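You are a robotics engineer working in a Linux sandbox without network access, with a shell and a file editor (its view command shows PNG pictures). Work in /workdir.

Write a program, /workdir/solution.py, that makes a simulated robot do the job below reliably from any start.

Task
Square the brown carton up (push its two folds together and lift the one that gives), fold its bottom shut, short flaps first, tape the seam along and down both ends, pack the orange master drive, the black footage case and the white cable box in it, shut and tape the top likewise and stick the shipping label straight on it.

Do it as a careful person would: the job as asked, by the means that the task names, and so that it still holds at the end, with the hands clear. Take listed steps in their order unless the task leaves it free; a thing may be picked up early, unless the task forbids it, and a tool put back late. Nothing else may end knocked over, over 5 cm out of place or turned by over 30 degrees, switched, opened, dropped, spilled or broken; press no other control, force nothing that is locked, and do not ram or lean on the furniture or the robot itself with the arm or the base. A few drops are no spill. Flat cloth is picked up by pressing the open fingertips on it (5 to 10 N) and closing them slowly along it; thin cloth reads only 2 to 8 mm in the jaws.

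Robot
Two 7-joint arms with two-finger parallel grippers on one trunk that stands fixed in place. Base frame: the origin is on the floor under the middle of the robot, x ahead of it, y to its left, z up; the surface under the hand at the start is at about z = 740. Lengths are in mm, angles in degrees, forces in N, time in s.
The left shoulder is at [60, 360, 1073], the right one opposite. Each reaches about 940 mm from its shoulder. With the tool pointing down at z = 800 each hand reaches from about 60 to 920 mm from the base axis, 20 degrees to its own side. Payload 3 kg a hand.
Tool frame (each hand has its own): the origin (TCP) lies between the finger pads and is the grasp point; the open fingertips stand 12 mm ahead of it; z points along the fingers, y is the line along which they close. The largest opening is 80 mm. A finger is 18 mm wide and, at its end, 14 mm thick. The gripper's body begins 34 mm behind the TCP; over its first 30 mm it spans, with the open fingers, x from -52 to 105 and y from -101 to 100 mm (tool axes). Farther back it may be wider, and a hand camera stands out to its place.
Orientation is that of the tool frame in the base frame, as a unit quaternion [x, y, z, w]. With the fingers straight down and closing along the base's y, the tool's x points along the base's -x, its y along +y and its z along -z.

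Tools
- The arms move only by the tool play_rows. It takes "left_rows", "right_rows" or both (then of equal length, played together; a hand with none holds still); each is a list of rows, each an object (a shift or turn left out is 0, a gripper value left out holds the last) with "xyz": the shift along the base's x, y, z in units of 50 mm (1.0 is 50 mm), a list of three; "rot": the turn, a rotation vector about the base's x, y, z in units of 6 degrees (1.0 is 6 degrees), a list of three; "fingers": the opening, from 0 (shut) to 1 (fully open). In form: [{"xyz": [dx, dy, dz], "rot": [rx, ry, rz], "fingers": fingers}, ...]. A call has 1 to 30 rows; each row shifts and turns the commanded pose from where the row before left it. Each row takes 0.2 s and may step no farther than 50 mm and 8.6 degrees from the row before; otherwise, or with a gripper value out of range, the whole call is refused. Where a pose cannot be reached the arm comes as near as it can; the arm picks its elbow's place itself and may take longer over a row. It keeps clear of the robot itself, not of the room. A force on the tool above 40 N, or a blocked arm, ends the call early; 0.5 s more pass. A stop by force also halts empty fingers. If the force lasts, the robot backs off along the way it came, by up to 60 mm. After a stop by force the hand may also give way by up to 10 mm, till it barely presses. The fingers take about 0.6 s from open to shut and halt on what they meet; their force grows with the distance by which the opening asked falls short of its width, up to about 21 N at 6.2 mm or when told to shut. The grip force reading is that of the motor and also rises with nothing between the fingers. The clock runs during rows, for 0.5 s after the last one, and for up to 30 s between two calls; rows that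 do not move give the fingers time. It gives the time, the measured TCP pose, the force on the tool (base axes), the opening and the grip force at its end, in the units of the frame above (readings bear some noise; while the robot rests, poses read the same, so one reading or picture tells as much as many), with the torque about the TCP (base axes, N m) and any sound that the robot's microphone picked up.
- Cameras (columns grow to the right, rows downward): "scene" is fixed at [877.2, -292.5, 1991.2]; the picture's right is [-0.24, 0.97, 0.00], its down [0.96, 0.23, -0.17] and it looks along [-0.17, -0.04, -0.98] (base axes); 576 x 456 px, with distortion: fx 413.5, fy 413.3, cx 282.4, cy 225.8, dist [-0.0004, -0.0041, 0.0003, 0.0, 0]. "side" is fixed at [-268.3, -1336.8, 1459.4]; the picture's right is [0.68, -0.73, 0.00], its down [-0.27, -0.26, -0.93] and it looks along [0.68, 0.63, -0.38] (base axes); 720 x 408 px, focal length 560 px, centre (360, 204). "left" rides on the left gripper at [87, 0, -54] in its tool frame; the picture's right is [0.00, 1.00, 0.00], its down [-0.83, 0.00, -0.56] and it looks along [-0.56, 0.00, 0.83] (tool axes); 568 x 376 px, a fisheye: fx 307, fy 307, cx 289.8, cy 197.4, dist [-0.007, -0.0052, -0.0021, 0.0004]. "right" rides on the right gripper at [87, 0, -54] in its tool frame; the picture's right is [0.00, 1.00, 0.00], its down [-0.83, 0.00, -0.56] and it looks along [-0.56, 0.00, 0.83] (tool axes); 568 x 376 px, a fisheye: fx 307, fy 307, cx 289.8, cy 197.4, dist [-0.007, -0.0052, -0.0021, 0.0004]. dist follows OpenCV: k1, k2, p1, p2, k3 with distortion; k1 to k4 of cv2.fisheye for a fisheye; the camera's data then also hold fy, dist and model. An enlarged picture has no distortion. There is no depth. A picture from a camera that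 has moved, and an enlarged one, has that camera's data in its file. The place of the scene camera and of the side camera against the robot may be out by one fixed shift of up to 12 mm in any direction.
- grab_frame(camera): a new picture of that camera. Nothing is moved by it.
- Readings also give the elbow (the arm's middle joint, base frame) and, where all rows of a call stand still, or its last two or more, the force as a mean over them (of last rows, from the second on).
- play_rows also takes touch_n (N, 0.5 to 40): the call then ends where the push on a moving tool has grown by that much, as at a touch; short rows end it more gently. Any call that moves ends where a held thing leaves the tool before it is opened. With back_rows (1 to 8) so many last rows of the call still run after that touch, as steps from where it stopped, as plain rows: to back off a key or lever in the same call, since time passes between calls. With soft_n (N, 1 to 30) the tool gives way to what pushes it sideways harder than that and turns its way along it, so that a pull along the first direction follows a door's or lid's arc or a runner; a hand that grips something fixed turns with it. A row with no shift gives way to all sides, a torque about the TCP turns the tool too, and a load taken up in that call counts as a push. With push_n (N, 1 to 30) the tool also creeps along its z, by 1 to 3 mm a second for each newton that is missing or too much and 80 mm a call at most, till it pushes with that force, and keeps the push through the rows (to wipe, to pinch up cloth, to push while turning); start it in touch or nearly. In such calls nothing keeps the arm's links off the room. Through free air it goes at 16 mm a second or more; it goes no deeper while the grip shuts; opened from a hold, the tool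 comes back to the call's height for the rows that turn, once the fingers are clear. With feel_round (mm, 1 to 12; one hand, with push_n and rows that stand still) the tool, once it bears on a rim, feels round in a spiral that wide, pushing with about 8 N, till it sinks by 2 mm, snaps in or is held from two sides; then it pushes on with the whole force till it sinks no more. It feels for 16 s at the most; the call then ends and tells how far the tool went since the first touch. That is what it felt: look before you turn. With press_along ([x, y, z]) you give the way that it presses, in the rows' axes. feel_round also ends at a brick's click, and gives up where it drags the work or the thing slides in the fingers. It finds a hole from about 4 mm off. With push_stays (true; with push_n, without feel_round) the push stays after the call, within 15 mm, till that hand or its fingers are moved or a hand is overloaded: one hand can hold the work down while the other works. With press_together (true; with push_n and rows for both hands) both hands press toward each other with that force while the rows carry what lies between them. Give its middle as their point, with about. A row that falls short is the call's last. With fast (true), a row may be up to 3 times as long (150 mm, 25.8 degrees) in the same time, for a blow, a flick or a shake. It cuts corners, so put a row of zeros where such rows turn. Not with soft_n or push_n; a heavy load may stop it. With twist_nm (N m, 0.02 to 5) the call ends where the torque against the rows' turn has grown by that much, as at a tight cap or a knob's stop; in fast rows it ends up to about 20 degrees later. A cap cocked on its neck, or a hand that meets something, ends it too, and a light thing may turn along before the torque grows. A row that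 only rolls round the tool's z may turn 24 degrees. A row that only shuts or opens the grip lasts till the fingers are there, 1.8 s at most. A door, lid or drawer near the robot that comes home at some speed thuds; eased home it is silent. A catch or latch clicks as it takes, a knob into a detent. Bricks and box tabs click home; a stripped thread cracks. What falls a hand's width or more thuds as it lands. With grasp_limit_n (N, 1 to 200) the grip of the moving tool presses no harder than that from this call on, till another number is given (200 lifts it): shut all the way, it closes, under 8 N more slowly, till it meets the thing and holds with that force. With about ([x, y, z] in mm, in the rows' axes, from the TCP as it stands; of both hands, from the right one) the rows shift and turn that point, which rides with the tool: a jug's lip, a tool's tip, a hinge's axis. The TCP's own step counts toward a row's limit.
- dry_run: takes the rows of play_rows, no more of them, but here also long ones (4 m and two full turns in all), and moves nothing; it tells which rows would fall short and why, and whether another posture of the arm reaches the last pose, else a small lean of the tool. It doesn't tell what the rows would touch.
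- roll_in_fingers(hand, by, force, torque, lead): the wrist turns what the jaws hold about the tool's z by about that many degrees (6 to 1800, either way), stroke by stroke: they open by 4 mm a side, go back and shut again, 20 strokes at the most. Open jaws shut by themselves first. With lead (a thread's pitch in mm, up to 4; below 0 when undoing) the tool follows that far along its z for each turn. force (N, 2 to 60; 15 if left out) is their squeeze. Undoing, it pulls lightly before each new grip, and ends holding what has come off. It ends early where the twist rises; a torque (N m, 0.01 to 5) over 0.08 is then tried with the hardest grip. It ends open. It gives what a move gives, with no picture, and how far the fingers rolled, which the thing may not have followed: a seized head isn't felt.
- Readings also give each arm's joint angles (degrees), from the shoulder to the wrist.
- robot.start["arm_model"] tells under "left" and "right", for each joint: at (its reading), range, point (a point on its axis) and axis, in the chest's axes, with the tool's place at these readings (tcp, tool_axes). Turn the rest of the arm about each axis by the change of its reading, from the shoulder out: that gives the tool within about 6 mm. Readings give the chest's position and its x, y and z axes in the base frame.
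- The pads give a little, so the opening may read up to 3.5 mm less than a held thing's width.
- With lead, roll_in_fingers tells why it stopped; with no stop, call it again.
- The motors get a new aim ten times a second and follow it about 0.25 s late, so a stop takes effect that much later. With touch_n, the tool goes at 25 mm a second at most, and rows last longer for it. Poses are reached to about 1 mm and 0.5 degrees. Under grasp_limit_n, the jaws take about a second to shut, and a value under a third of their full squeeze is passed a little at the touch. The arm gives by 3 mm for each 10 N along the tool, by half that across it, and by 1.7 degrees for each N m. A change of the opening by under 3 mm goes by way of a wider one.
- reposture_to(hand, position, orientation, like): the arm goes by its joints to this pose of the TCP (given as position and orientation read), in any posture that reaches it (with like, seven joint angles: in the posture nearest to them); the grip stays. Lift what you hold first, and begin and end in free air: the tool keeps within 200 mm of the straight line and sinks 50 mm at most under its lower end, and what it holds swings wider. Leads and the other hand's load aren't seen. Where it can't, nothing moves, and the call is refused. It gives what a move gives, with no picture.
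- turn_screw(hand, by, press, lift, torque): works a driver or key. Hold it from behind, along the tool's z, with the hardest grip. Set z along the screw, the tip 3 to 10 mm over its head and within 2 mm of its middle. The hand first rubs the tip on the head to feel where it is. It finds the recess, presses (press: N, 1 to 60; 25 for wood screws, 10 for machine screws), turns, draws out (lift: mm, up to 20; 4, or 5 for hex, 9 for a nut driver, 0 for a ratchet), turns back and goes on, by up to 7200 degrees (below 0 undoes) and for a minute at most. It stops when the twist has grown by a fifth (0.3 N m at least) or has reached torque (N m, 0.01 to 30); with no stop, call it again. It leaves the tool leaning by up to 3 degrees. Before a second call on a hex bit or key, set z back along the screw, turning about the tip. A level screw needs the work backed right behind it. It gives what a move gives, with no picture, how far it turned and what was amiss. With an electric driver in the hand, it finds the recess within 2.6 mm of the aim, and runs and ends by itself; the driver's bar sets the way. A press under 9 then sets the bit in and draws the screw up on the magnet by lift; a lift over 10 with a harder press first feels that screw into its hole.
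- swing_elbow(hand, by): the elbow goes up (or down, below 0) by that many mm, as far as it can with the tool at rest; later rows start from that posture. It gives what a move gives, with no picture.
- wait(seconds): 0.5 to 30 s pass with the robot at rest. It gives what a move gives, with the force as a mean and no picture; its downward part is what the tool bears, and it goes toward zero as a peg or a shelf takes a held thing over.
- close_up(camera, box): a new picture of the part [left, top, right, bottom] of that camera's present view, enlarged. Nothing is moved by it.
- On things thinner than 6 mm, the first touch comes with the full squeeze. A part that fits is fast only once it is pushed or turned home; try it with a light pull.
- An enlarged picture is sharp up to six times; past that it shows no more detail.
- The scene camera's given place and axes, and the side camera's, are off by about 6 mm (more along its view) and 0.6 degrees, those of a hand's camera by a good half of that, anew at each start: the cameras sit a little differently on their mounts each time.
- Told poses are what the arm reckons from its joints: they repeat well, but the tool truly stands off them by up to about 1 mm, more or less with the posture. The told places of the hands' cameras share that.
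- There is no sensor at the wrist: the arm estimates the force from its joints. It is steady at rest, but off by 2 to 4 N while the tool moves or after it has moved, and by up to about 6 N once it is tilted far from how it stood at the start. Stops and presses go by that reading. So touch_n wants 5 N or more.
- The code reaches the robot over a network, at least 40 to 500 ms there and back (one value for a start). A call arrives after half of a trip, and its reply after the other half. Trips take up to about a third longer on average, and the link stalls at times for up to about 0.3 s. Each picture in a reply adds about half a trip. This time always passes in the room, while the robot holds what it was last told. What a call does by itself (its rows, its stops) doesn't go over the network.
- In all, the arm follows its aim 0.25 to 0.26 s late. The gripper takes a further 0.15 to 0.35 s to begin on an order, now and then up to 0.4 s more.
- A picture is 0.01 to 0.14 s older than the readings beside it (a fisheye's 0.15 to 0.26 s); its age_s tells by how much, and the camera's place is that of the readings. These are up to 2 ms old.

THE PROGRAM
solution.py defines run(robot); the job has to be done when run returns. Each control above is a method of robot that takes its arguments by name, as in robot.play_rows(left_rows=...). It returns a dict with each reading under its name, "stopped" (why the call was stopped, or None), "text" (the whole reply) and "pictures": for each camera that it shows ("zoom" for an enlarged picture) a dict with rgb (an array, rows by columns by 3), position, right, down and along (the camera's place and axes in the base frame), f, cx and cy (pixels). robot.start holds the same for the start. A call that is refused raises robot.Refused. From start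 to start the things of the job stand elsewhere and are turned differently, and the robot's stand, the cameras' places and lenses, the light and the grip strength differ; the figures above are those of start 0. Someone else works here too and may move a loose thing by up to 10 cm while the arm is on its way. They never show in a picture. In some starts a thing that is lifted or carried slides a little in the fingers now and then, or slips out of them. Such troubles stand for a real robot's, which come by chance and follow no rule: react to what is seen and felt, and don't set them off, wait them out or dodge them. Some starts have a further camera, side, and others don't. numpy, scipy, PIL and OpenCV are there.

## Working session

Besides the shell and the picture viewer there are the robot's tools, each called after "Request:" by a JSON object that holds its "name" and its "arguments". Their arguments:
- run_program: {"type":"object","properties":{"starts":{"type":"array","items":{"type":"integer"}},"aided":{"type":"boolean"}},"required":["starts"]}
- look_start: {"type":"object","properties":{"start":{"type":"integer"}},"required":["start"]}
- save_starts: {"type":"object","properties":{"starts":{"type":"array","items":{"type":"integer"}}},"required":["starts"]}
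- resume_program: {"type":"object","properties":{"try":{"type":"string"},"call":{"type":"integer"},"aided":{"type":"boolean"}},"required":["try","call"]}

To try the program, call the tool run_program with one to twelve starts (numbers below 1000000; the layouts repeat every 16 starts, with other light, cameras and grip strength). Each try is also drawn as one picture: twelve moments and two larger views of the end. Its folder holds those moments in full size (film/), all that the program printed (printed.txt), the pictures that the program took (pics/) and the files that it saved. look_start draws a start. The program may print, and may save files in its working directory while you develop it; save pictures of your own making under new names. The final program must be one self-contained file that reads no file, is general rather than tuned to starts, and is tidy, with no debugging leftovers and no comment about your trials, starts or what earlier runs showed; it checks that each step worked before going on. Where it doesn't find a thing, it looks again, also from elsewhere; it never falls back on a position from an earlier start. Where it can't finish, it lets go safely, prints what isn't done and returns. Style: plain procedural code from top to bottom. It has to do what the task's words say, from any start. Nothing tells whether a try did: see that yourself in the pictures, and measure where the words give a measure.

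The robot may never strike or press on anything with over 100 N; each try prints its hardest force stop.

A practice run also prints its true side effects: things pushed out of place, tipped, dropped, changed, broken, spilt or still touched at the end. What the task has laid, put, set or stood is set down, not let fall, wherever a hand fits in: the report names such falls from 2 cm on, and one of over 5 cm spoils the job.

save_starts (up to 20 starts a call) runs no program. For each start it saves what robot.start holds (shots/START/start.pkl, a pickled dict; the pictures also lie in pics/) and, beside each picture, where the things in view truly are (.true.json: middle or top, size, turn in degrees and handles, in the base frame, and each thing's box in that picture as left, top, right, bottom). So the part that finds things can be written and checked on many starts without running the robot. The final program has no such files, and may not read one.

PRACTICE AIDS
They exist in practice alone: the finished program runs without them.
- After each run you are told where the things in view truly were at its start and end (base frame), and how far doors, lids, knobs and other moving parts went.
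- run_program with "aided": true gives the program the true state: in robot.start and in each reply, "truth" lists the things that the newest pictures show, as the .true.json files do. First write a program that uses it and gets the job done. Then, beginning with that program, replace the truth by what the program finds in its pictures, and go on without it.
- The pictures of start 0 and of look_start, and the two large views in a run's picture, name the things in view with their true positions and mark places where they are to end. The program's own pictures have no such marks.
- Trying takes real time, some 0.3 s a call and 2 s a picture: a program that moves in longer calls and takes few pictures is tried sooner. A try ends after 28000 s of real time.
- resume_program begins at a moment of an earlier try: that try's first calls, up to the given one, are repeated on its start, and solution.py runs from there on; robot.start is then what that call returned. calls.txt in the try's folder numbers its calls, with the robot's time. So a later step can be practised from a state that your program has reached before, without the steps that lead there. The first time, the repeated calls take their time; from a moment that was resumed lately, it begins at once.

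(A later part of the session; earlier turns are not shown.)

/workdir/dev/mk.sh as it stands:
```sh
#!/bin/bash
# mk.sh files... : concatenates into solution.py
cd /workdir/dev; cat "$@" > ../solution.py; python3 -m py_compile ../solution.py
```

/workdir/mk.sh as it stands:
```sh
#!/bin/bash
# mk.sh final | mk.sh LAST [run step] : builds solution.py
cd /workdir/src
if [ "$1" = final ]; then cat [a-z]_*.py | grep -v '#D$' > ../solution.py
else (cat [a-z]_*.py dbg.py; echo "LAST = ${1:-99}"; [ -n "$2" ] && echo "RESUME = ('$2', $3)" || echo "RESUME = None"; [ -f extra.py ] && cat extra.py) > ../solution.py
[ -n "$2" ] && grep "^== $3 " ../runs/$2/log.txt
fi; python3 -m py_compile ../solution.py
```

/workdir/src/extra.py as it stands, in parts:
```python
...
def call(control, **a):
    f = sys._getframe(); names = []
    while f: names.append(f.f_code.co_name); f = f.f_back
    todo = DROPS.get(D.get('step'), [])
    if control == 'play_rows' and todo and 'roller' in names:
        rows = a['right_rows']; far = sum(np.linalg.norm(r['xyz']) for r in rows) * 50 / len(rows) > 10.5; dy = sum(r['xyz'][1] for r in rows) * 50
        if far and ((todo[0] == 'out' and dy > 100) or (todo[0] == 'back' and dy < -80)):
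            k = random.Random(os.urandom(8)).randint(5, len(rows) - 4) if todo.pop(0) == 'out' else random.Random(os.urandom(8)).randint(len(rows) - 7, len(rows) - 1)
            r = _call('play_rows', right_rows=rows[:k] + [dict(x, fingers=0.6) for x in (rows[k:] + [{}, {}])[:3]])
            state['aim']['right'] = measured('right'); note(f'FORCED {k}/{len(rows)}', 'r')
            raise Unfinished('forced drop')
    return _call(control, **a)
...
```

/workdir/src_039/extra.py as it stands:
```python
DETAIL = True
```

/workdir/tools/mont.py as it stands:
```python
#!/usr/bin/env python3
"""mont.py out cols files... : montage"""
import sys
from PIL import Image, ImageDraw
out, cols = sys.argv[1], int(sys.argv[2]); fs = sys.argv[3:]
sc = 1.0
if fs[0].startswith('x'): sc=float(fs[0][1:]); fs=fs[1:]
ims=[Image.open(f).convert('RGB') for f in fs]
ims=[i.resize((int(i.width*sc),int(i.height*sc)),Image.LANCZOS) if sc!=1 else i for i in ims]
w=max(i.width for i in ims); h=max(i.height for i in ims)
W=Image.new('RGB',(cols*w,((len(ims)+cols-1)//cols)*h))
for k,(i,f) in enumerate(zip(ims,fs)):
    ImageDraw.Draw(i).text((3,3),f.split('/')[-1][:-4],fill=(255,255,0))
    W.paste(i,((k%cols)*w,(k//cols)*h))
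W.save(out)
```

View /workdir/pics/m.png

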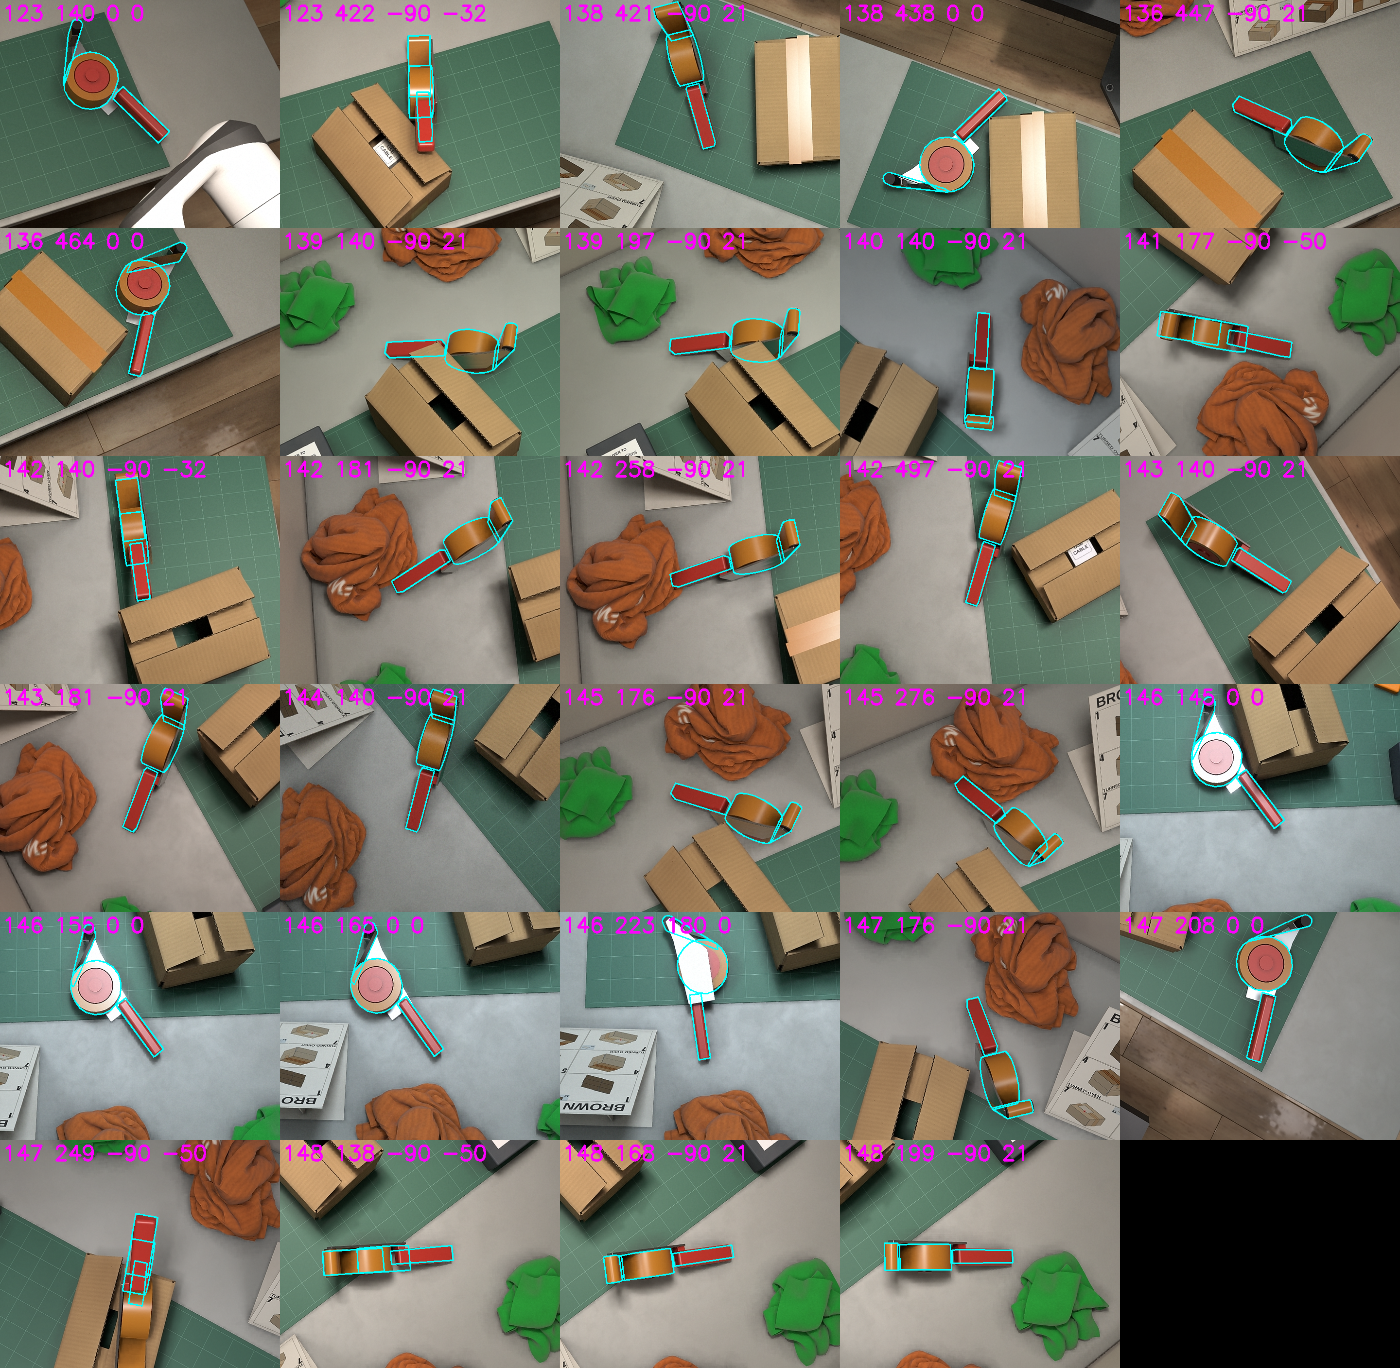

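```bash
cd /workdir && mv src/extra.py /tmp/extra.py && ./mk.sh 99 && (timeout 500 python3 tools/mock.py "[3]" "[4]" 2>&1 | tail -8 | cut -c1-200); cp /tmp/extra.py src/extra.py; ./mk.sh 10; tail -30 solution.py | head -8
```

```text
3 work [ 595.  -190.    17.6] pack [ 570. -165.   32.] 732
Done: the carton is packed, taped and labelled.
sim time 179
        p, R = measured('right'); g = within(spot, p + R @ DOWN.T @ reach) - top * Z
        if options['step'] < 20 or st is stages[-1]:
            dbg(f"[{D['n']}] {x - np.sign(x) * 123.6 * (abs(x) > 90):.0f},{z},{lean} d{g[0] - x:.1f},{g[2] - z:.1f} F{fm((force('right') @ rot(Z, spot[2]))[::2])} T{(vec(*r['right_wrist_torque']) @ rot(Z, spot[2]))[1]:.2f} o{opening('right'):.1f}", dbg_gun(False), 'b' + fm(within(spot, D['truth']['brown carton']['centre'])[:1]) if 'brown carton' in D['fresh'] else '', state['heard'][n:])
LAST = 10
RESUME = None
import random, sys
_call = call
DROPS = {4: ['out', 'out', 'back'], 10: ['out', 'out', 'back']}
```

```bash
cd /workdir && sed -i "s/DROPS = {4: \['out', 'out', 'back'\], 10: \['out', 'out', 'back'\]}/DROPS = {4: ['out', 'back'], 10: ['out', 'back']}/; s/randint(len(rows) - 7, len(rows) - 1)/randint(len(rows) - 5, len(rows) - 1)/" src/extra.py && cp src/extra.py dev/extra_forced.py && ./mk.sh 10 && tail -23 solution.py | head -3
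```

```text
DROPS = {4: ['out', 'back'], 10: ['out', 'back']}
_step = dbg_step
def dbg_step(n, name): D['step'] = n; return _step(n, name)
```

Request:
{"name": "run_program", "arguments": {"starts": [149,150,151,152,153,154,155,156], "aided": true}}

```text
start 149: the program ran to its end; ended at 466 s after 233 calls; force stops 0; side effects: none; picture: runs/066_start149/film.png
truly, at the start (base frame, mm): brown carton middle [530.0, -135.0, 746.0], turned -90.0 degrees; orange master drive middle [577.0, 264.0, 755.0], turned 50.0 degrees; brown carton inside top [485.0, -135.0, 832.0], turned -90.0 degrees; black footage case middle [445.0, 135.0, 756.0], turned -93.0 degrees; white cable box middle [432.0, 239.0, 760.0], turned -86.0 degrees; shipping label middle [635.0, 90.0, 819.0], turned -90.0 degrees; brown carton back top flap middle [624.0, -305.0, 756.0], turned to 0.0 degrees (shut 90.0, open 0.0); brown carton back wall middle [530.0, -305.0, 756.0], turned to 178.0 degrees (shut 90.0, open 0.0); green packing mat middle [545.0, -220.0, 742.0], turned -90.0 degrees; brown carton right top flap middle [620.0, -340.0, 749.0], turned to -0.0 degrees (shut 90.0, open 0.0); brown carton front top flap middle [624.0, -135.0, 746.0], turned to 0.0 degrees (shut 90.0, open 0.0); brown carton left top flap middle [620.0, -100.0, 753.0], turned to 0.0 degrees (shut 90.0, open 0.0); brown carton right wall middle [530.0, -340.0, 749.0], turned to 2.0 degrees (shut 90.0, open 0.0); brown carton left wall middle [530.0, -100.0, 753.0], turned to 2.0 degrees (shut 90.0, open 0.0); brown carton back bottom flap middle [436.0, -305.0, 756.0], turned to 0.0 degrees (shut 90.0, open 0.0); brown carton right bottom flap middle [440.0, -340.0, 749.0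], turned to -0.0 degrees (shut 90.0, open 0.0)
truly, at the end (base frame, mm): brown carton middle [602.0, -353.0, 880.0], turned 13.0 degrees; orange master drive middle [577.0, 264.0, 755.0], turned 50.0 degrees; brown carton inside top [582.0, -269.0, 925.0], turned 13.0 degrees; black footage case middle [445.0, 135.0, 756.0], turned -93.0 degrees; white cable box middle [432.0, 239.0, 760.0], turned -86.0 degrees; shipping label middle [635.0, 90.0, 819.0], turned -90.0 degrees
truly, parts that move: brown carton back top flap turns from 90 (shut) to 0 (open) degrees: 0 at the start, 0 to 2.7 on the way, 1.5 at the end; brown carton back wall turns from 90 (shut) to 0 (open) degrees: 178 at the start, 47.3 to 178 on the way, 92.3 at the end; brown carton right top flap turns from 90 (shut) to 0 (open) degrees: -0 at the start, -0 to -0 on the way, 0 at the end; brown carton front top flap turns from 90 (shut) to 0 (open) degrees: 0 at the start, 0 to 1.4 on the way, 0.3 at the end; brown carton left top flap turns from 90 (shut) to 0 (open) degrees: 0 at the start, 0 to 0 on the way, 0 at the end; brown carton right wall turns from 90 (shut) to 0 (open) degrees: 2 at the start, 2 to 132.7 on the way, 87.7 at the end; brown carton left wall turns from 90 (shut) to 0 (open) degrees: 2 at the start, 2 to 132.7 on the way, 87.7 at the end; brown carton back bottom flap turns from 90 (shut) to 0 (open) degrees: 0 at the start, 0 to 90.3 on the way, 53.4 at the end
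An attempt to tape the bottom failed: forced drop
An attempt to tape the bottom failed: the tape gun is not to be seen
An attempt to tape the bottom failed: the tape gun is not to be seen
An attempt to tape the bottom failed: the tape gun is not to be seen
An attempt to tape the bottom failed: the tape gun is not to be seen
An attempt to tape the bottom failed: the tape gun is not to be seen
An attempt to tape the bottom failed: the tape gun is not to be seen
Not done: tape the bottom; turn the carton over; pack the orange master drive; pack the black footage case; pack the white cable box; fold the top shut; tape the top; stick the label on

start 150: the program ran to its end; ended at 2122 s after 911 calls; force stops 0; side effects: none; picture: runs/066_start150/film.png
truly, at the start (base frame, mm): brown carton middle [622.0, -134.0, 746.0], turned -91.0 degrees; orange master drive middle [555.0, 32.0, 755.0], turned 92.0 degrees; brown carton inside top [577.0, -134.0, 832.0], turned -91.0 degrees; black footage case middle [680.0, 229.0, 756.0], turned 10.0 degrees; white cable box middle [571.0, 170.0, 760.0], turned 35.0 degrees; shipping label middle [730.0, 89.0, 819.0], turned -91.0 degrees; brown carton back bottom flap middle [526.0, -303.0, 756.0], turned to 0.0 degrees (shut 90.0, open 0.0); brown carton back wall middle [620.0, -304.0, 756.0], turned to 178.0 degrees (shut 90.0, open 0.0); brown carton right bottom flap middle [529.0, -338.0, 749.0], turned to -0.0 degrees (shut 90.0, open 0.0); brown carton right wall middle [619.0, -339.0, 749.0], turned to 2.0 degrees (shut 90.0, open 0.0); green packing mat middle [636.0, -219.0, 742.0], turned -91.0 degrees; brown carton back top flap middle [714.0, -305.0, 756.0], turned to 0.0 degrees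 (shut 90.0, open 0.0); brown carton front bottom flap middle [528.0, -133.0, 746.0], turned to 0.0 degrees (shut 90.0, open 0.0); brown carton right top flap middle [709.0, -340.0, 749.0], turned to -0.0 degrees (shut 90.0, open 0.0); brown carton left bottom flap middle [532.0, -98.0, 753.0], turned to 0.0 degrees (shut 90.0, open 0.0); brown carton left wall middle [622.0, -99.0, 753.0], turned to 2.0 degrees (shut 90.0, open 0.0)
truly, at the end (base frame, mm): brown carton middle [599.0, -355.0, 880.0], turned 13.0 degrees; orange master drive middle [555.0, 32.0, 755.0], turned 92.0 degrees; brown carton inside top [579.0, -270.0, 925.0], turned 13.0 degrees; black footage case middle [680.0, 229.0, 756.0], turned 10.0 degrees; white cable box middle [571.0, 170.0, 760.0], turned 35.0 degrees; shipping label middle [730.0, 89.0, 819.0], turned -91.0 degrees
truly, parts that move: brown carton back bottom flap turns from 90 (shut) to 0 (open) degrees: 0 at the start, 0 to 90.3 on the way, 53.4 at the end; brown carton back wall turns from 90 (shut) to 0 (open) degrees: 178 at the start, 47.2 to 178 on the way, 92.2 at the end; brown carton right bottom flap turns from 90 (shut) to 0 (open) degrees: -0 at the start, -0 to 162.2 on the way, 91.3 at the end; brown carton right wall turns from 90 (shut) to 0 (open) degrees: 2 at the start, 2 to 132.8 on the way, 87.8 at the end; brown carton back top flap turns from 90 (shut) to 0 (open) degrees: 0 at the start, -0.1 to 2.3 on the way, 1.4 at the end; brown carton front bottom flap turns from 90 (shut) to 0 (open) degrees: 0 at the start, 0 to 90.3 on the way, 53.4 at the end; brown carton right top flap turns from 90 (shut) to 0 (open) degrees: -0 at the start, -0 to -0 on the way, 0 at the end; brown carton left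 bottom flap turns from 90 (shut) to 0 (open) degrees: 0 at the start, 0 to 161.2 on the way, 89.9 at the end
An attempt to tape the bottom failed: forced drop
An attempt to tape the bottom failed: the tape gun could not be laid ready
An attempt to tape the bottom failed: the tape gun could not be laid ready
An attempt to tape the bottom failed: the tape gun could not be laid ready
An attempt to tape the bottom failed: the tape gun could not be laid ready
An attempt to tape the bottom failed: the tape gun could not be laid ready
An attempt to tape the bottom failed: the tape gun could not be laid ready
Not done: tape the bottom; turn the carton over; pack the orange master drive; pack the black footage case; pack the white cable box; fold the top shut; tape the top; stick the label on

start 151: the program ran to its end; ended at 1534 s after 607 calls; force stops 0; side effects: none; picture: runs/066_start151/film.png
truly, at the start (base frame, mm): brown carton middle [530.0, -235.0, 746.0], turned -90.0 degrees; orange master drive middle [450.0, -50.0, 755.0], turned -88.0 degrees; brown carton inside top [485.0, -235.0, 832.0], turned -90.0 degrees; black footage case middle [477.0, 217.0, 752.0], turned -116.0 degrees; white cable box middle [441.0, 42.0, 760.0], turned -112.0 degrees; shipping label middle [635.0, -10.0, 819.0], turned -90.0 degrees; label feeder middle [661.0, -10.0, 781.0], turned -90.0 degrees; brown carton back wall middle [530.0, -405.0, 756.0], turned to 178.0 degrees (shut 90.0, open 0.0); brown carton back bottom flap middle [436.0, -405.0, 756.0], turned to 0.0 degrees (shut 90.0, open 0.0); green packing mat middle [545.0, -320.0, 742.0], turned -90.0 degrees; brown carton right wall middle [530.0, -440.0, 749.0], turned to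 2.0 degrees (shut 90.0, open 0.0); brown carton right bottom flap middle [440.0, -440.0, 749.0], turned to -0.0 degrees (shut 90.0, open 0.0); brown carton back top flap middle [624.0, -405.0, 756.0], turned to 0.0 degrees (shut 90.0, open 0.0); brown carton front bottom flap middle [436.0, -235.0, 746.0], turned to 0.0 degrees (shut 90.0, open 0.0); brown carton left wall middle [530.0, -200.0, 753.0], turned to 2.0 degrees (shut 90.0, open 0.0); brown carton left bottom flap middle [440.0, -200.0, 753.0], turned to 0.0 degrees (shut 90.0, open 0.0)
truly, at the end (base frame, mm): brown carton middle [542.0, -392.0, 796.0], turned -159.0 degrees; brown carton inside top [511.0, -311.0, 752.0], turned -159.0 degrees; white cable box middle [515.0, -321.0, 809.0], turned -159.0 degrees; shipping label middle [635.0, -10.0, 819.0], turned -90.0 degrees; brown carton left top flap middle [582.0, -285.0, 841.0], turned to 92.4 degrees (shut 90.0, open 0.0); brown carton left wall middle [622.0, -268.0, 796.0], turned to 87.8 degrees (shut 90.0, open 0.0); brown carton front top flap middle [527.0, -352.0, 847.0], turned to 90.2 degrees (shut 90.0, open 0.0); brown carton back top flap middle [490.0, -272.0, 847.0], turned to 90.2 degrees (shut 90.0, open 0.0); brown carton left bottom flap middle [582.0, -285.0, 749.0], turned to 89.7 degrees (shut 90.0, open 0.0); brown carton back wall middle [474.0, -232.0, 796.0], turned to 92.2 degrees (shut 90.0, open 0.0); brown carton right top flap middle [434.0, -339.0, 842.0], turned to 92.0 degrees (shut 90.0, open 0.0); green packing mat middle [545.0, -320.0, 742.0], turned -90.0 degrees; brown carton front bottom flap middle [527.0, -352.0, 746.0], turned to 90.0 degrees (shut 90.0, open 0.0); brown carton back bottom flap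 middle [490.0, -272.0, 746.0], turned to 90.0 degrees (shut 90.0, open 0.0); label feeder middle [661.0, -10.0, 781.0], turned -90.0 degrees; brown carton right bottom flap middle [434.0, -339.0, 749.0], turned to 89.7 degrees (shut 90.0, open 0.0)
truly, parts that move: brown carton back wall turns from 90 (shut) to 0 (open) degrees: 178 at the start, 47.4 to 178 on the way, 92.2 at the end; brown carton back bottom flap turns from 90 (shut) to 0 (open) degrees: 0 at the start, 0 to 90.3 on the way, 90 at the end; brown carton right wall turns from 90 (shut) to 0 (open) degrees: 2 at the start, 2 to 132.6 on the way, 87.8 at the end; brown carton right bottom flap turns from 90 (shut) to 0 (open) degrees: -0 at the start, -0 to 162.7 on the way, 89.7 at the end; brown carton back top flap turns from 90 (shut) to 0 (open) degrees: 0 at the start, 0 to 90.3 on the way, 90.2 at the end; brown carton front bottom flap turns from 90 (shut) to 0 (open) degrees: 0 at the start, -0.2 to 90.4 on the way, 90 at the end; brown carton left wall turns from 90 (shut) to 0 (open) degrees: 2 at the start, 2 to 132.6 on the way, 87.8 at the end; brown carton left bottom flap turns from 90 (shut) to 0 (open) degrees: 0 at the start, 0 to 164.6 on the way, 89.7 at the end
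An attempt to tape the bottom failed: forced drop
An attempt to tape the bottom failed: forced drop
An attempt to tape the top failed: forced drop
An attempt to tape the top failed: forced drop
Done: the carton is packed, taped and labelled.

start 152: the program ran to its end; ended at 963 s after 440 calls; force stops 0; side effects: none; picture: runs/066_start152/film.png
truly, at the start (base frame, mm): brown carton middle [580.0, -85.0, 746.0], turned -90.0 degrees; orange master drive middle [551.0, 86.0, 755.0], turned -73.0 degrees; brown carton inside top [535.0, -85.0, 832.0], turned -90.0 degrees; black footage case middle [429.0, 150.0, 756.0], turned 177.0 degrees; white cable box middle [518.0, 364.0, 758.0], turned -146.0 degrees; shipping label middle [685.0, 140.0, 819.0], turned -90.0 degrees; brown carton front bottom flap middle [486.0, -85.0, 746.0], turned to 0.0 degrees (shut 90.0, open 0.0); brown carton left wall middle [580.0, -50.0, 753.0], turned to 2.0 degrees (shut 90.0, open 0.0); brown carton left bottom flap middle [490.0, -50.0, 753.0], turned to 0.0 degrees (shut 90.0, open 0.0); green packing mat middle [595.0, -170.0, 742.0], turned -90.0 degrees; brown carton back wall middle [580.0, -255.0, 756.0], turned to 178.0 degrees (shut 90.0, open 0.0); brown carton back bottom flap middle [486.0, -255.0, 756.0], turned to 0.0 degrees (shut 90.0, open 0.0); brown carton left top flap middle [670.0, -50.0, 753.0], turned to 0.0 degrees (shut 90.0, open 0.0); brown carton front top flap middle [674.0, -85.0, 746.0], turned to 0.0 degrees (shut 90.0, open 0.0); label feeder middle [711.0, 140.0, 781.0], turned -90.0 degrees; brown carton right wall middle [580.0, -290.0, 749.0], turned to 2.0 degrees (shut 90.0, open 0.0)
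truly, at the end (base frame, mm): brown carton middle [617.0, -238.0, 796.0], turned -148.0 degrees; orange master drive middle [575.0, -176.0, 759.0], turned -148.0 degrees; brown carton inside top [571.0, -164.0, 752.0], turned -148.0 degrees; black footage case middle [429.0, 150.0, 756.0], turned 177.0 degrees; white cable box middle [518.0, 365.0, 758.0], turned -146.0 degrees; shipping label middle [685.0, 140.0, 819.0], turned -90.0 degrees
truly, parts that move: brown carton front bottom flap turns from 90 (shut) to 0 (open) degrees: 0 at the start, -0.1 to 90.4 on the way, 90.2 at the end; brown carton left wall turns from 90 (shut) to 0 (open) degrees: 2 at the start, 2 to 133.2 on the way, 88 at the end; brown carton left bottom flap turns from 90 (shut) to 0 (open) degrees: 0 at the start, 0 to 162.5 on the way, 89.9 at the end; brown carton back wall turns from 90 (shut) to 0 (open) degrees: 178 at the start, 46.8 to 178 on the way, 92 at the end; brown carton back bottom flap turns from 90 (shut) to 0 (open) degrees: 0 at the start, 0 to 90.4 on the way, 90.1 at the end; brown carton left top flap turns from 90 (shut) to 0 (open) degrees: 0 at the start, 0 to 0 on the way, 0 at the end; brown carton front top flap turns from 90 (shut) to 0 (open) degrees: 0 at the start, -1.2 to 1.2 on the way, -0.2 at the end; brown carton right wall turns from 90 (shut) to 0 (open) degrees: 2 at the start, 2 to 133.2 on the way, 88 at the end
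An attempt to tape the bottom failed: forced drop
An attempt to tape the bottom failed: forced drop
An attempt to pack the black footage case failed: there is no room for the black footage case
An attempt to pack the black footage case failed: there is no room for the black footage case
An attempt to pack the black footage case failed: there is no room for the black footage case
An attempt to pack the black footage case failed: there is no room for the black footage case
An attempt to pack the black footage case failed: there is no room for the black footage case
An attempt to pack the black footage case failed: there is no room for the black footage case
Not done: pack the black footage case; pack the white cable box; fold the top shut; tape the top; stick the label on

start 153: the program ran to its end; ended at 1796 s after 783 calls; force stops 0; side effects: none; picture: runs/066_start153/film.png
truly, at the start (base frame, mm): brown carton middle [610.0, -265.0, 746.0], turned -51.0 degrees; orange master drive middle [420.0, -108.0, 755.0], turned 125.0 degrees; brown carton inside top [575.0, -293.0, 832.0], turned -51.0 degrees; black footage case middle [624.0, 120.0, 756.0], turned 117.0 degrees; white cable box middle [403.0, 155.0, 760.0], turned -160.0 degrees; shipping label middle [635.0, -10.0, 819.0], turned -90.0 degrees; brown carton front bottom flap middle [537.0, -325.0, 746.0], turned to 0.0 degrees (shut 90.0, open 0.0); brown carton left bottom flap middle [518.0, -295.0, 753.0], turned to 0.0 degrees (shut 90.0, open 0.0); green packing mat middle [545.0, -320.0, 742.0], turned -90.0 degrees; brown carton back bottom flap middle [645.0, -456.0, 756.0], turned to 0.0 degrees (shut 90.0, open 0.0); brown carton right bottom flap middle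 [670.0, -481.0, 749.0], turned to -0.0 degrees (shut 90.0, open 0.0); brown carton left wall middle [588.0, -238.0, 753.0], turned to 2.0 degrees (shut 90.0, open 0.0); brown carton back wall middle [718.0, -397.0, 756.0], turned to 178.0 degrees (shut 90.0, open 0.0); label feeder middle [661.0, -10.0, 781.0], turned -90.0 degrees; red tape gun middle [554.0, -666.0, 773.0], turned 10.0 degrees; brown carton left top flap middle [657.0, -181.0, 753.0], turned to 0.0 degrees (shut 90.0, open 0.0)
truly, at the end (base frame, mm): brown carton middle [538.0, -390.0, 796.0], turned -159.0 degrees; brown carton inside top [507.0, -309.0, 752.0], turned -159.0 degrees; white cable box middle [509.0, -322.0, 809.0], turned -159.0 degrees; shipping label middle [635.0, -10.0, 819.0], turned -90.0 degrees; brown carton left top flap middle [578.0, -284.0, 842.0], turned to 91.4 degrees (shut 90.0, open 0.0); brown carton left wall middle [618.0, -267.0, 796.0], turned to 87.8 degrees (shut 90.0, open 0.0); brown carton front top flap middle [522.0, -350.0, 847.0], turned to 90.2 degrees (shut 90.0, open 0.0); brown carton back top flap middle [486.0, -270.0, 847.0], turned to 90.2 degrees (shut 90.0, open 0.0); brown carton left bottom flap middle [578.0, -284.0, 749.0], turned to 89.7 degrees (shut 90.0, open 0.0); brown carton back wall middle [470.0, -230.0, 796.0], turned to 92.2 degrees (shut 90.0, open 0.0); brown carton right top flap middle [430.0, -336.0, 842.0], turned to 91.3 degrees (shut 90.0, open 0.0); green packing mat middle [545.0, -320.0, 742.0], turned -90.0 degrees; brown carton front bottom flap middle [522.0, -350.0, 746.0], turned to 90.0 degrees (shut 90.0, open 0.0); brown carton back bottom flap middle [486.0, -270.0, 746.0], turned to 90.0 degrees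 (shut 90.0, open 0.0); label feeder middle [661.0, -10.0, 781.0], turned -90.0 degrees; brown carton right bottom flap middle [430.0, -336.0, 749.0], turned to 89.7 degrees (shut 90.0, open 0.0)
truly, parts that move: brown carton front bottom flap turns from 90 (shut) to 0 (open) degrees: 0 at the start, -0.3 to 90.3 on the way, 90 at the end; brown carton left bottom flap turns from 90 (shut) to 0 (open) degrees: 0 at the start, 0 to 162.2 on the way, 89.7 at the end; brown carton back bottom flap turns from 90 (shut) to 0 (open) degrees: 0 at the start, 0 to 90.3 on the way, 90 at the end; brown carton right bottom flap turns from 90 (shut) to 0 (open) degrees: -0 at the start, -0.1 to 164.9 on the way, 89.7 at the end; brown carton left wall turns from 90 (shut) to 0 (open) degrees: 2 at the start, 2 to 133 on the way, 87.8 at the end; brown carton back wall turns from 90 (shut) to 0 (open) degrees: 178 at the start, 47 to 178 on the way, 92.2 at the end; brown carton left top flap turns from 90 (shut) to 0 (open) degrees: 0 at the start, 0 to 162.5 on the way, 91.4 at the end; brown carton front top flap turns from 90 (shut) to 0 (open) degrees: 0 at the start, -0.4 to 90.3 on the way, 90.2 at the end
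An attempt to tape the bottom failed: forced drop
An attempt to tape the bottom failed: the tape gun is not in the hand
An attempt to tape the bottom failed: stopped in row 8 (right hand): the held thing left the tool; the commanded pose is now the measured one
An attempt to tape the bottom failed: forced drop
An attempt to tape the bottom failed: stopped (right hand): the held thing left the tool; the commanded pose is now the measured one
An attempt to tape the top failed: forced drop
An attempt to tape the top failed: stopped in row 2 (right hand): the held thing left the tool; the commanded pose is now the measured one
An attempt to tape the top failed: forced drop
Done: the carton is packed, taped and labelled.

start 154: the program ran to its end; ended at 569 s after 244 calls; force stops 0; side effects: none; picture: runs/066_start154/film.png
truly, at the start (base frame, mm): brown carton middle [573.0, -72.0, 746.0], turned -90.0 degrees; orange master drive middle [647.0, 309.0, 755.0], turned -77.0 degrees; brown carton inside top [529.0, -71.0, 832.0], turned -90.0 degrees; black footage case middle [522.0, 105.0, 756.0], turned -113.0 degrees; white cable box middle [448.0, 305.0, 760.0], turned -24.0 degrees; shipping label middle [679.0, 153.0, 819.0], turned -90.0 degrees; green packing mat middle [588.0, -157.0, 742.0], turned -90.0 degrees; brown carton left wall middle [573.0, -37.0, 753.0], turned to 2.0 degrees (shut 90.0, open 0.0); brown carton back wall middle [572.0, -242.0, 756.0], turned to 178.0 degrees (shut 90.0, open 0.0); brown carton front bottom flap middle [479.0, -71.0, 746.0], turned to 0.0 degrees (shut 90.0, open 0.0); brown carton left bottom flap middle [483.0, -36.0, 753.0], turned to 0.0 degrees (shut 90.0, open 0.0);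 brown carton back bottom flap middle [478.0, -241.0, 756.0], turned to 0.0 degrees (shut 90.0, open 0.0); brown carton front top flap middle [667.0, -72.0, 746.0], turned to 0.0 degrees (shut 90.0, open 0.0); brown carton left top flap middle [663.0, -37.0, 753.0], turned to 0.0 degrees (shut 90.0, open 0.0); brown carton back top flap middle [666.0, -242.0, 756.0], turned to 0.0 degrees (shut 90.0, open 0.0); brown carton right wall middle [572.0, -277.0, 749.0], turned to 2.0 degrees (shut 90.0, open 0.0)
truly, at the end (base frame, mm): brown carton middle [595.0, -355.0, 880.0], turned 13.0 degrees; orange master drive middle [647.0, 309.0, 755.0], turned -77.0 degrees; brown carton inside top [575.0, -270.0, 925.0], turned 13.0 degrees; black footage case middle [522.0, 105.0, 756.0], turned -113.0 degrees; white cable box middle [448.0, 305.0, 760.0], turned -24.0 degrees; shipping label middle [680.0, 153.0, 819.0], turned -90.0 degrees
truly, parts that move: brown carton left wall turns from 90 (shut) to 0 (open) degrees: 2 at the start, 2 to 132.7 on the way, 87.7 at the end; brown carton back wall turns from 90 (shut) to 0 (open) degrees: 178 at the start, 47.3 to 178 on the way, 92.3 at the end; brown carton front bottom flap turns from 90 (shut) to 0 (open) degrees: 0 at the start, -0.3 to 90.3 on the way, 53.4 at the end; brown carton left bottom flap turns from 90 (shut) to 0 (open) degrees: 0 at the start, 0 to 162.8 on the way, 93.7 at the end; brown carton back bottom flap turns from 90 (shut) to 0 (open) degrees: 0 at the start, 0 to 90.4 on the way, 53.4 at the end; brown carton front top flap turns from 90 (shut) to 0 (open) degrees: 0 at the start, 0 to 1 on the way, 0.4 at the end; brown carton left top flap turns from 90 (shut) to 0 (open) degrees: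 0 at the start, 0 to 0 on the way, 0 at the end; brown carton back top flap turns from 90 (shut) to 0 (open) degrees: 0 at the start, 0 to 3.1 on the way, 1.1 at the end
An attempt to tape the bottom failed: forced drop
An attempt to tape the bottom failed: the hand met something on its way to the tape gun
An attempt to tape the bottom failed: the hand met something on its way to the tape gun
An attempt to tape the bottom failed: the hand met something on its way to the tape gun
An attempt to tape the bottom failed: the hand met something on its way to the tape gun
An attempt to tape the bottom failed: the hand met something on its way to the tape gun
An attempt to tape the bottom failed: the hand met something on its way to the tape gun
Not done: tape the bottom; turn the carton over; pack the orange master drive; pack the black footage case; pack the white cable box; fold the top shut; tape the top; stick the label on

start 155: the program ran to its end; ended at 1523 s after 641 calls; force stops 0; side effects: none; picture: runs/066_start155/film.png
truly, at the start (base frame, mm): brown carton middle [530.0, -219.0, 746.0], turned -90.0 degrees; orange master drive middle [420.0, 216.0, 751.0], turned -93.0 degrees; brown carton inside top [486.0, -219.0, 832.0], turned -90.0 degrees; black footage case middle [410.0, 25.0, 756.0], turned 140.0 degrees; white cable box middle [531.0, 87.0, 760.0], turned 120.0 degrees; shipping label middle [636.0, 5.0, 819.0], turned -90.0 degrees; brown carton back wall middle [530.0, -389.0, 756.0], turned to 178.0 degrees (shut 90.0, open 0.0); green packing mat middle [545.0, -305.0, 742.0], turned -90.0 degrees; brown carton back bottom flap middle [436.0, -389.0, 756.0], turned to 0.0 degrees (shut 90.0, open 0.0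); brown carton right wall middle [529.0, -425.0, 749.0], turned to 2.0 degrees (shut 90.0, open 0.0); brown carton back top flap middle [623.0, -390.0, 756.0], turned to 0.0 degrees (shut 90.0, open 0.0); brown carton right bottom flap middle [439.0, -424.0, 749.0], turned to -0.0 degrees (shut 90.0, open 0.0); brown carton right top flap middle [619.0, -425.0, 749.0], turned to -0.0 degrees (shut 90.0, open 0.0); brown carton left wall middle [530.0, -184.0, 753.0], turned to 2.0 degrees (shut 90.0, open 0.0); brown carton front bottom flap middle [436.0, -219.0, 746.0], turned to 0.0 degrees (shut 90.0, open 0.0); brown carton front top flap middle [624.0, -220.0, 746.0], turned to 0.0 degrees (shut 90.0, open 0.0)
truly, at the end (base frame, mm): brown carton middle [540.0, -390.0, 796.0], turned -159.0 degrees; orange master drive middle [510.0, -321.0, 758.0], turned -159.0 degrees; brown carton inside top [509.0, -309.0, 752.0], turned -159.0 degrees; white cable box middle [511.0, -322.0, 809.0], turned -159.0 degrees; shipping label middle [636.0, 5.0, 819.0], turned -90.0 degrees; brown carton left top flap middle [580.0, -284.0, 842.0], turned to 92.0 degrees (shut 90.0, open 0.0); brown carton left wall middle [620.0, -267.0, 796.0], turned to 87.8 degrees (shut 90.0, open 0.0); brown carton front top flap middle [524.0, -349.0, 847.0], turned to 90.2 degrees (shut 90.0, open 0.0); brown carton back top flap middle [488.0, -270.0, 847.0], turned to 90.2 degrees (shut 90.0, open 0.0); brown carton left bottom flap middle [580.0, -283.0, 749.0], turned to 89.7 degrees (shut 90.0, open 0.0); brown carton back wall middle [473.0, -230.0, 796.0], turned to 92.2 degrees (shut 90.0, open 0.0); brown carton right top flap middle [432.0, -336.0, 842.0], turned to 91.1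 degrees (shut 90.0, open 0.0); green packing mat middle [545.0, -305.0, 742.0], turned -90.0 degrees; brown carton front bottom flap middle [524.0, -349.0, 746.0], turned to 90.0 degrees (shut 90.0, open 0.0); brown carton back bottom flap middle [488.0, -270.0, 746.0], turned to 90.0 degrees (shut 90.0, open 0.0); brown carton right bottom flap middle [432.0, -336.0, 749.0], turned to 89.7 degrees (shut 90.0, open 0.0)
truly, parts that move: brown carton back wall turns from 90 (shut) to 0 (open) degrees: 178 at the start, 47.2 to 178 on the way, 92.2 at the end; brown carton back bottom flap turns from 90 (shut) to 0 (open) degrees: 0 at the start, 0 to 90.3 on the way, 90 at the end; brown carton right wall turns from 90 (shut) to 0 (open) degrees: 2 at the start, 2 to 132.8 on the way, 87.8 at the end; brown carton back top flap turns from 90 (shut) to 0 (open) degrees: 0 at the start, 0 to 90.3 on the way, 90.2 at the end; brown carton right bottom flap turns from 90 (shut) to 0 (open) degrees: -0 at the start, -0 to 162.8 on the way, 89.7 at the end; brown carton right top flap turns from 90 (shut) to 0 (open) degrees: -0 at the start, -0 to 163.2 on the way, 91.1 at the end; brown carton left wall turns from 90 (shut) to 0 (open) degrees: 2 at the start, 2 to 132.8 on the way, 87.8 at the end; brown carton front bottom flap turns from 90 (shut) to 0 (open) degrees: 0 at the start, -0.2 to 90.3 on the way, 90 at the end
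An attempt to tape the bottom failed: forced drop
An attempt to tape the bottom failed: forced drop
An attempt to tape the top failed: forced drop
An attempt to tape the top failed: forced drop
Done: the carton is packed, taped and labelled.

start 156: the program ran to its end; ended at 1629 s after 702 calls; force stops 0; side effects: none; picture: runs/066_start156/film.png
truly, at the start (base frame, mm): brown carton middle [524.0, -184.0, 746.0], turned -89.0 degrees; orange master drive middle [402.0, 207.0, 755.0], turned 103.0 degrees; brown carton inside top [480.0, -184.0, 832.0], turned -89.0 degrees; black footage case middle [546.0, 74.0, 756.0], turned -176.0 degrees; white cable box middle [525.0, 248.0, 758.0], turned -147.0 degrees; shipping label middle [627.0, 42.0, 819.0], turned -89.0 degrees; green packing mat middle [540.0, -268.0, 742.0], turned -89.0 degrees; brown carton left wall middle [524.0, -149.0, 753.0], turned to 2.0 degrees (shut 90.0, open 0.0); brown carton front bottom flap middle [430.0, -185.0, 746.0], turned to 0.0 degrees (shut 90.0, open 0.0); brown carton left bottom flap middle [434.0, -150.0, 753.0], turned to 0.0 degrees (shut 90.0, open 0.0); brown carton back wall middle [526.0, -354.0, 756.0], turned to 178.0 degrees (shut 90.0, open 0.0); brown carton back bottom flap middle [432.0, -355.0, 756.0], turned to 0.0 degrees (shut 90.0, open 0.0); brown carton front top flap middle [618.0, -183.0, 746.0], turned to 0.0 degrees (shut 90.0, open 0.0); brown carton left top flap middle [614.0, -148.0, 753.0], turned to 0.0 degrees (shut 90.0, open 0.0); brown carton back top flap middle [620.0, -353.0, 756.0], turned to 0.0 degrees (shut 90.0, open 0.0); label feeder middle [653.0, 43.0, 781.0], turned -89.0 degrees
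truly, at the end (base frame, mm): brown carton middle [539.0, -392.0, 796.0], turned -158.0 degrees; brown carton inside top [507.0, -311.0, 752.0], turned -158.0 degrees; white cable box middle [509.0, -324.0, 809.0], turned -158.0 degrees; shipping label middle [627.0, 42.0, 819.0], turned -89.0 degrees; brown carton left top flap middle [577.0, -285.0, 841.0], turned to 92.4 degrees (shut 90.0, open 0.0); brown carton left wall middle [617.0, -267.0, 796.0], turned to 87.8 degrees (shut 90.0, open 0.0); brown carton front top flap middle [523.0, -352.0, 847.0], turned to 90.3 degrees (shut 90.0, open 0.0); brown carton back top flap middle [484.0, -273.0, 847.0], turned to 90.2 degrees (shut 90.0, open 0.0); brown carton left bottom flap middle [577.0, -285.0, 749.0], turned to 89.7 degrees (shut 90.0, open 0.0); brown carton back wall middle [468.0, -233.0, 796.0], turned to 92.2 degrees (shut 90.0, open 0.0); brown carton right top flap middle [430.0, -340.0, 841.0], turned to 92.6 degrees (shut 90.0, open 0.0); green packing mat middle [540.0, -269.0, 742.0], turned -89.0 degrees; brown carton front bottom flap middle [523.0, -352.0, 746.0], turned to 90.0 degrees (shut 90.0, open 0.0); brown carton back bottom flap middle [484.0, -273.0, 746.0], turned to 90.0 degrees (shut 90.0, open 0.0); brown carton right bottom flap middle [430.0, -340.0, 749.0], turned to 89.7 degrees (shut 90.0, open 0.0); brown carton right wall middle [390.0, -358.0, 796.0], turned to 87.8 degrees (shut 90.0, open 0.0)
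truly, parts that move: brown carton left wall turns from 90 (shut) to 0 (open) degrees: 2 at the start, 2 to 133.1 on the way, 87.8 at the end; brown carton front bottom flap turns from 90 (shut) to 0 (open) degrees: 0 at the start, -0.1 to 90.3 on the way, 90 at the end; brown carton left bottom flap turns from 90 (shut) to 0 (open) degrees: 0 at the start, 0 to 162.9 on the way, 89.7 at the end; brown carton back wall turns from 90 (shut) to 0 (open) degrees: 178 at the start, 46.9 to 178 on the way, 92.2 at the end; brown carton back bottom flap turns from 90 (shut) to 0 (open) degrees: 0 at the start, 0 to 90.3 on the way, 90 at the end; brown carton front top flap turns from 90 (shut) to 0 (open) degrees: 0 at the start, -0.4 to 90.4 on the way, 90.3 at the end; brown carton left top flap turns from 90 (shut) to 0 (open) degrees: 0 at the start, 0 to 163.6 on the way, 92.4 at the end; brown carton back top flap turns from 90 (shut) to 0 (open) degrees: 0 at the start, -0.1 to 90.3 on the way, 90.2 at the end
An attempt to tape the bottom failed: forced drop
An attempt to tape the bottom failed: forced drop
An attempt to tape the top failed: forced drop
An attempt to tape the top failed: forced drop
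Done: the carton is packed, taped and labelled.
```

```bash
cd /workdir; cp -r src src_066; for s in 149 150 154; do echo "## $s"; grep -E "FORCED|\] gun|^fetch|RETRY|STOP|\] set|\] grasp|LOW|SHIFTED" runs/066_start$s/log.txt | head -16 | cut -c1-200; done; echo; echo "## 152"; awk '/^== 7/,0' runs/066_start152/log.txt | head -14 | cut -c1-200; python3 tools/mont.py pics/m.png 3 x0.8 runs/066_start149/drop*.jpg runs/066_start150/drop*.jpg runs/066_start154/drop*.jpg
```

```text
## 149
   [124-125] SHIFTED red tape gun by 6,1,0 to 560,-565,773 yaw 10.0 tilt 0
[126] grasp |r 537,-589,769 F-2,2,1 o22 bb90 fb90 lb90 rb90 
[128] FORCED 8/30 |r 602,-510,1138 F-3,-0,2 o48 bb90 fb90 lb90 rb90 rw88 
RETRY [128] Unfinished('forced drop') call:1798 < move:181 < go:196 < roller:1243 < run_tape:1253 < tape_seam:1336 < succeeds:1653
   [139] LOW handle 0.33
[140] gun 180/0:835,-379,39 c0.05 -90/21:762,-406,199 c0.04 90/7:837,-379,41 c0.04 
   [142] LOW handle 0.23
   [144] LOW handle 0.33
[145] gun -90/21:798,-392,219 c0.11 0/0:799,-382,219 c0.07 90/7:794,-395,218 c0.05 
RETRY [145] Unfinished('the tape gun is not to be seen') looks:509 < find_gun:611 < ready_gun:1201 < tape_seam:1329 < succeeds:1653
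   [155] LOW handle 0.33
[156] gun 0/0:823,-394,234 c0.12 180/0:835,-379,39 c0.05 -90/21:762,-406,199 c0.04 
   [158] LOW handle 0.21
   [160] LOW handle 0.34
[161] gun -90/21:798,-393,219 c0.11 0/0:799,-382,220 c0.06 90/7:794,-396,218 c0.05 
RETRY [161] Unfinished('the tape gun is not to be seen') looks:509 < find_gun:611 < ready_gun:1201 < tape_seam:1329 < succeeds:1653
## 150
   [142-143] SHIFTED red tape gun by 6,0,0 to 646,-566,773 yaw 10.0 tilt 0
[144] grasp |r 622,-590,768 F-0,0,-1 o22 bb90 fb90 lb90 rb91 
[146] FORCED 9/30 |r 605,-503,1142 F-1,-1,0 o48 bb90 fb90 lb90 rb91 rw88 
RETRY [146] Unfinished('forced drop') call:1798 < move:181 < go:196 < roller:1243 < run_tape:1253 < tape_seam:1336 < succeeds:1653
   [157] LOW handle 0.33
[158] gun -90/21:769,-382,232 c0.18 90/7:771,-392,236 c0.12 90/7:783,-381,49 c0.07 
fetch (-90, 21) (-45.0, 0) 178,-35,0 z-0.0,-0.0,-1.0 turn -20 6
   [145-160] SHIFTED red tape gun by 179,150,-325 to 744,-418,771 yaw -118.0 tilt 176
[165] set |r 601,-633,892 F-2,-0,0 q-24,23,-3,115,1,42,-80 bb53 fb53 lb90 rb91 rw88 
   [172] LOW handle 0.33
[173] gun -90/21:769,-382,232 c0.18 180/0:776,-397,243 c0.16 90/7:825,-292,72 c0.14 
fetch (-90, 21) (-45.0, 0) 178,-35,0 z-0.0,-0.0,-1.0 turn -20 6
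[180] set |r 600,-633,894 F-2,1,-2 q-25,23,-2,115,1,42,-80 bb53 fb53 lb90 rb91 rw88 
   [187] LOW handle 0.33
[188] gun -90/21:769,-382,232 c0.18 180/0:776,-397,243 c0.16 90/7:825,-292,72 c0.14 
fetch (-90, 21) (-45.0, 0) 178,-35,0 z-0.0,-0.0,-1.0 turn -20 6
## 154
[143] grasp |r 572,-524,768 F-1,1,0 o22 bb90 fb90 lb94 rb95 
[145] FORCED 9/30 |r 608,-476,1142 F1,2,2 o48 bb90 fb90 lb94 rb95 rw88 
RETRY [145] Unfinished('forced drop') call:1798 < move:181 < go:196 < roller:1243 < run_tape:1253 < tape_seam:1336 < succeeds:1653
   [156] LOW handle 0.28
[157] gun 180/0:828,-404,228 c0.18 -90/21:832,-402,228 c0.14 -90/21:898,-316,53 c0.13 
fetch (180, 0) (180, 0) 0,0,0 z0.0,0.0,-1.0 turn -6 12
   [144-159] SHIFTED red tape gun by 227,84,-330 to 790,-419,771 yaw -132.0 tilt 175
RETRY [161] Unfinished('the hand met something on its way to the tape gun') require:119 < fetch_gun:1183 < ready_gun:1208 < tape_seam:1329 < succeeds:1653
   [162-163] SHIFTED red tape gun by -3,3,0 to 787,-416,771 yaw -129.0 tilt 175
   [171] LOW handle 0.27
[172] gun 180/0:825,-400,232 c0.19 90/7:899,-309,52 c0.14 -90/21:892,-309,53 c0.13 
fetch (180, 0) (180, 0) 0,0,0 z0.0,0.0,-1.0 turn -10 12
RETRY [176] Unfinished('the hand met something on its way to the tape gun') require:119 < fetch_gun:1183 < ready_gun:1208 < tape_seam:1329 < succeeds:1653
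   [186] LOW handle 0.28
[187] gun 180/0:822,-396,235 c0.19 90/7:891,-302,55 c0.14 -90/21:884,-302,56 c0.14 
fetch (180, 0) (180, 0) 0,0,0 z0.0,0.0,-1.0 turn -13 12

## 152
== 7 pack the black footage case [call 360] t=859.8 real=921
[364] carton 569.2,-166.2,31.6,-2.8 c0.29 yaw -148.0 or:-0,-11,759/0 
   black 429,-231,-15 c0.25 err 0.2,-380.6,78
   white 518,367,-56 c0.49 err 0.5,1.7,0
spot black footage case [ 429.2 -230.6  -14.9] [ 501.7 -105.1  -14.9] -52 -297
RETRY [367] Unfinished('there is no room for the black footage case') require:119 < move_item_aside:1441 < pack_item:1511 < succeeds:1653
[367] then |l 150,740,1120 F-0,-1,-1 o68 q-76,-30,-1,141,-1,69,-1 |r 150,-740,1120 F-1,-0,2 o50 q-75,-30,-1,141,-0,69,-1  
[377] carton 569.3,-166.2,31.7,-2.8 c0.29 yaw -148.0 or:-0,-11,759/0 
   black 422,-222,-14 c0.25 err -6.8,-372.1,79
   white 519,367,-56 c0.48 err 0.5,1.7,0
spot black footage case [ 422.2 -222.1  -13.6] [ 484.7 -113.8  -13.6] -48 -279
RETRY [380] Unfinished('there is no room for the black footage case') require:119 < move_item_aside:1441 < pack_item:1511 < succeeds:1653
[380] then |l 151,740,1120 F1,-0,-1 q-75,-30,-1,141,-0,69,-1 |r 151,-740,1120 F-0,0,-0 q-76,-30,-0,141,-0,69,-1  
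[390] carton 569.3,-166.1,31.6,-2.8 c0.29 yaw -148.0 or:-0,-11,759/0 
```

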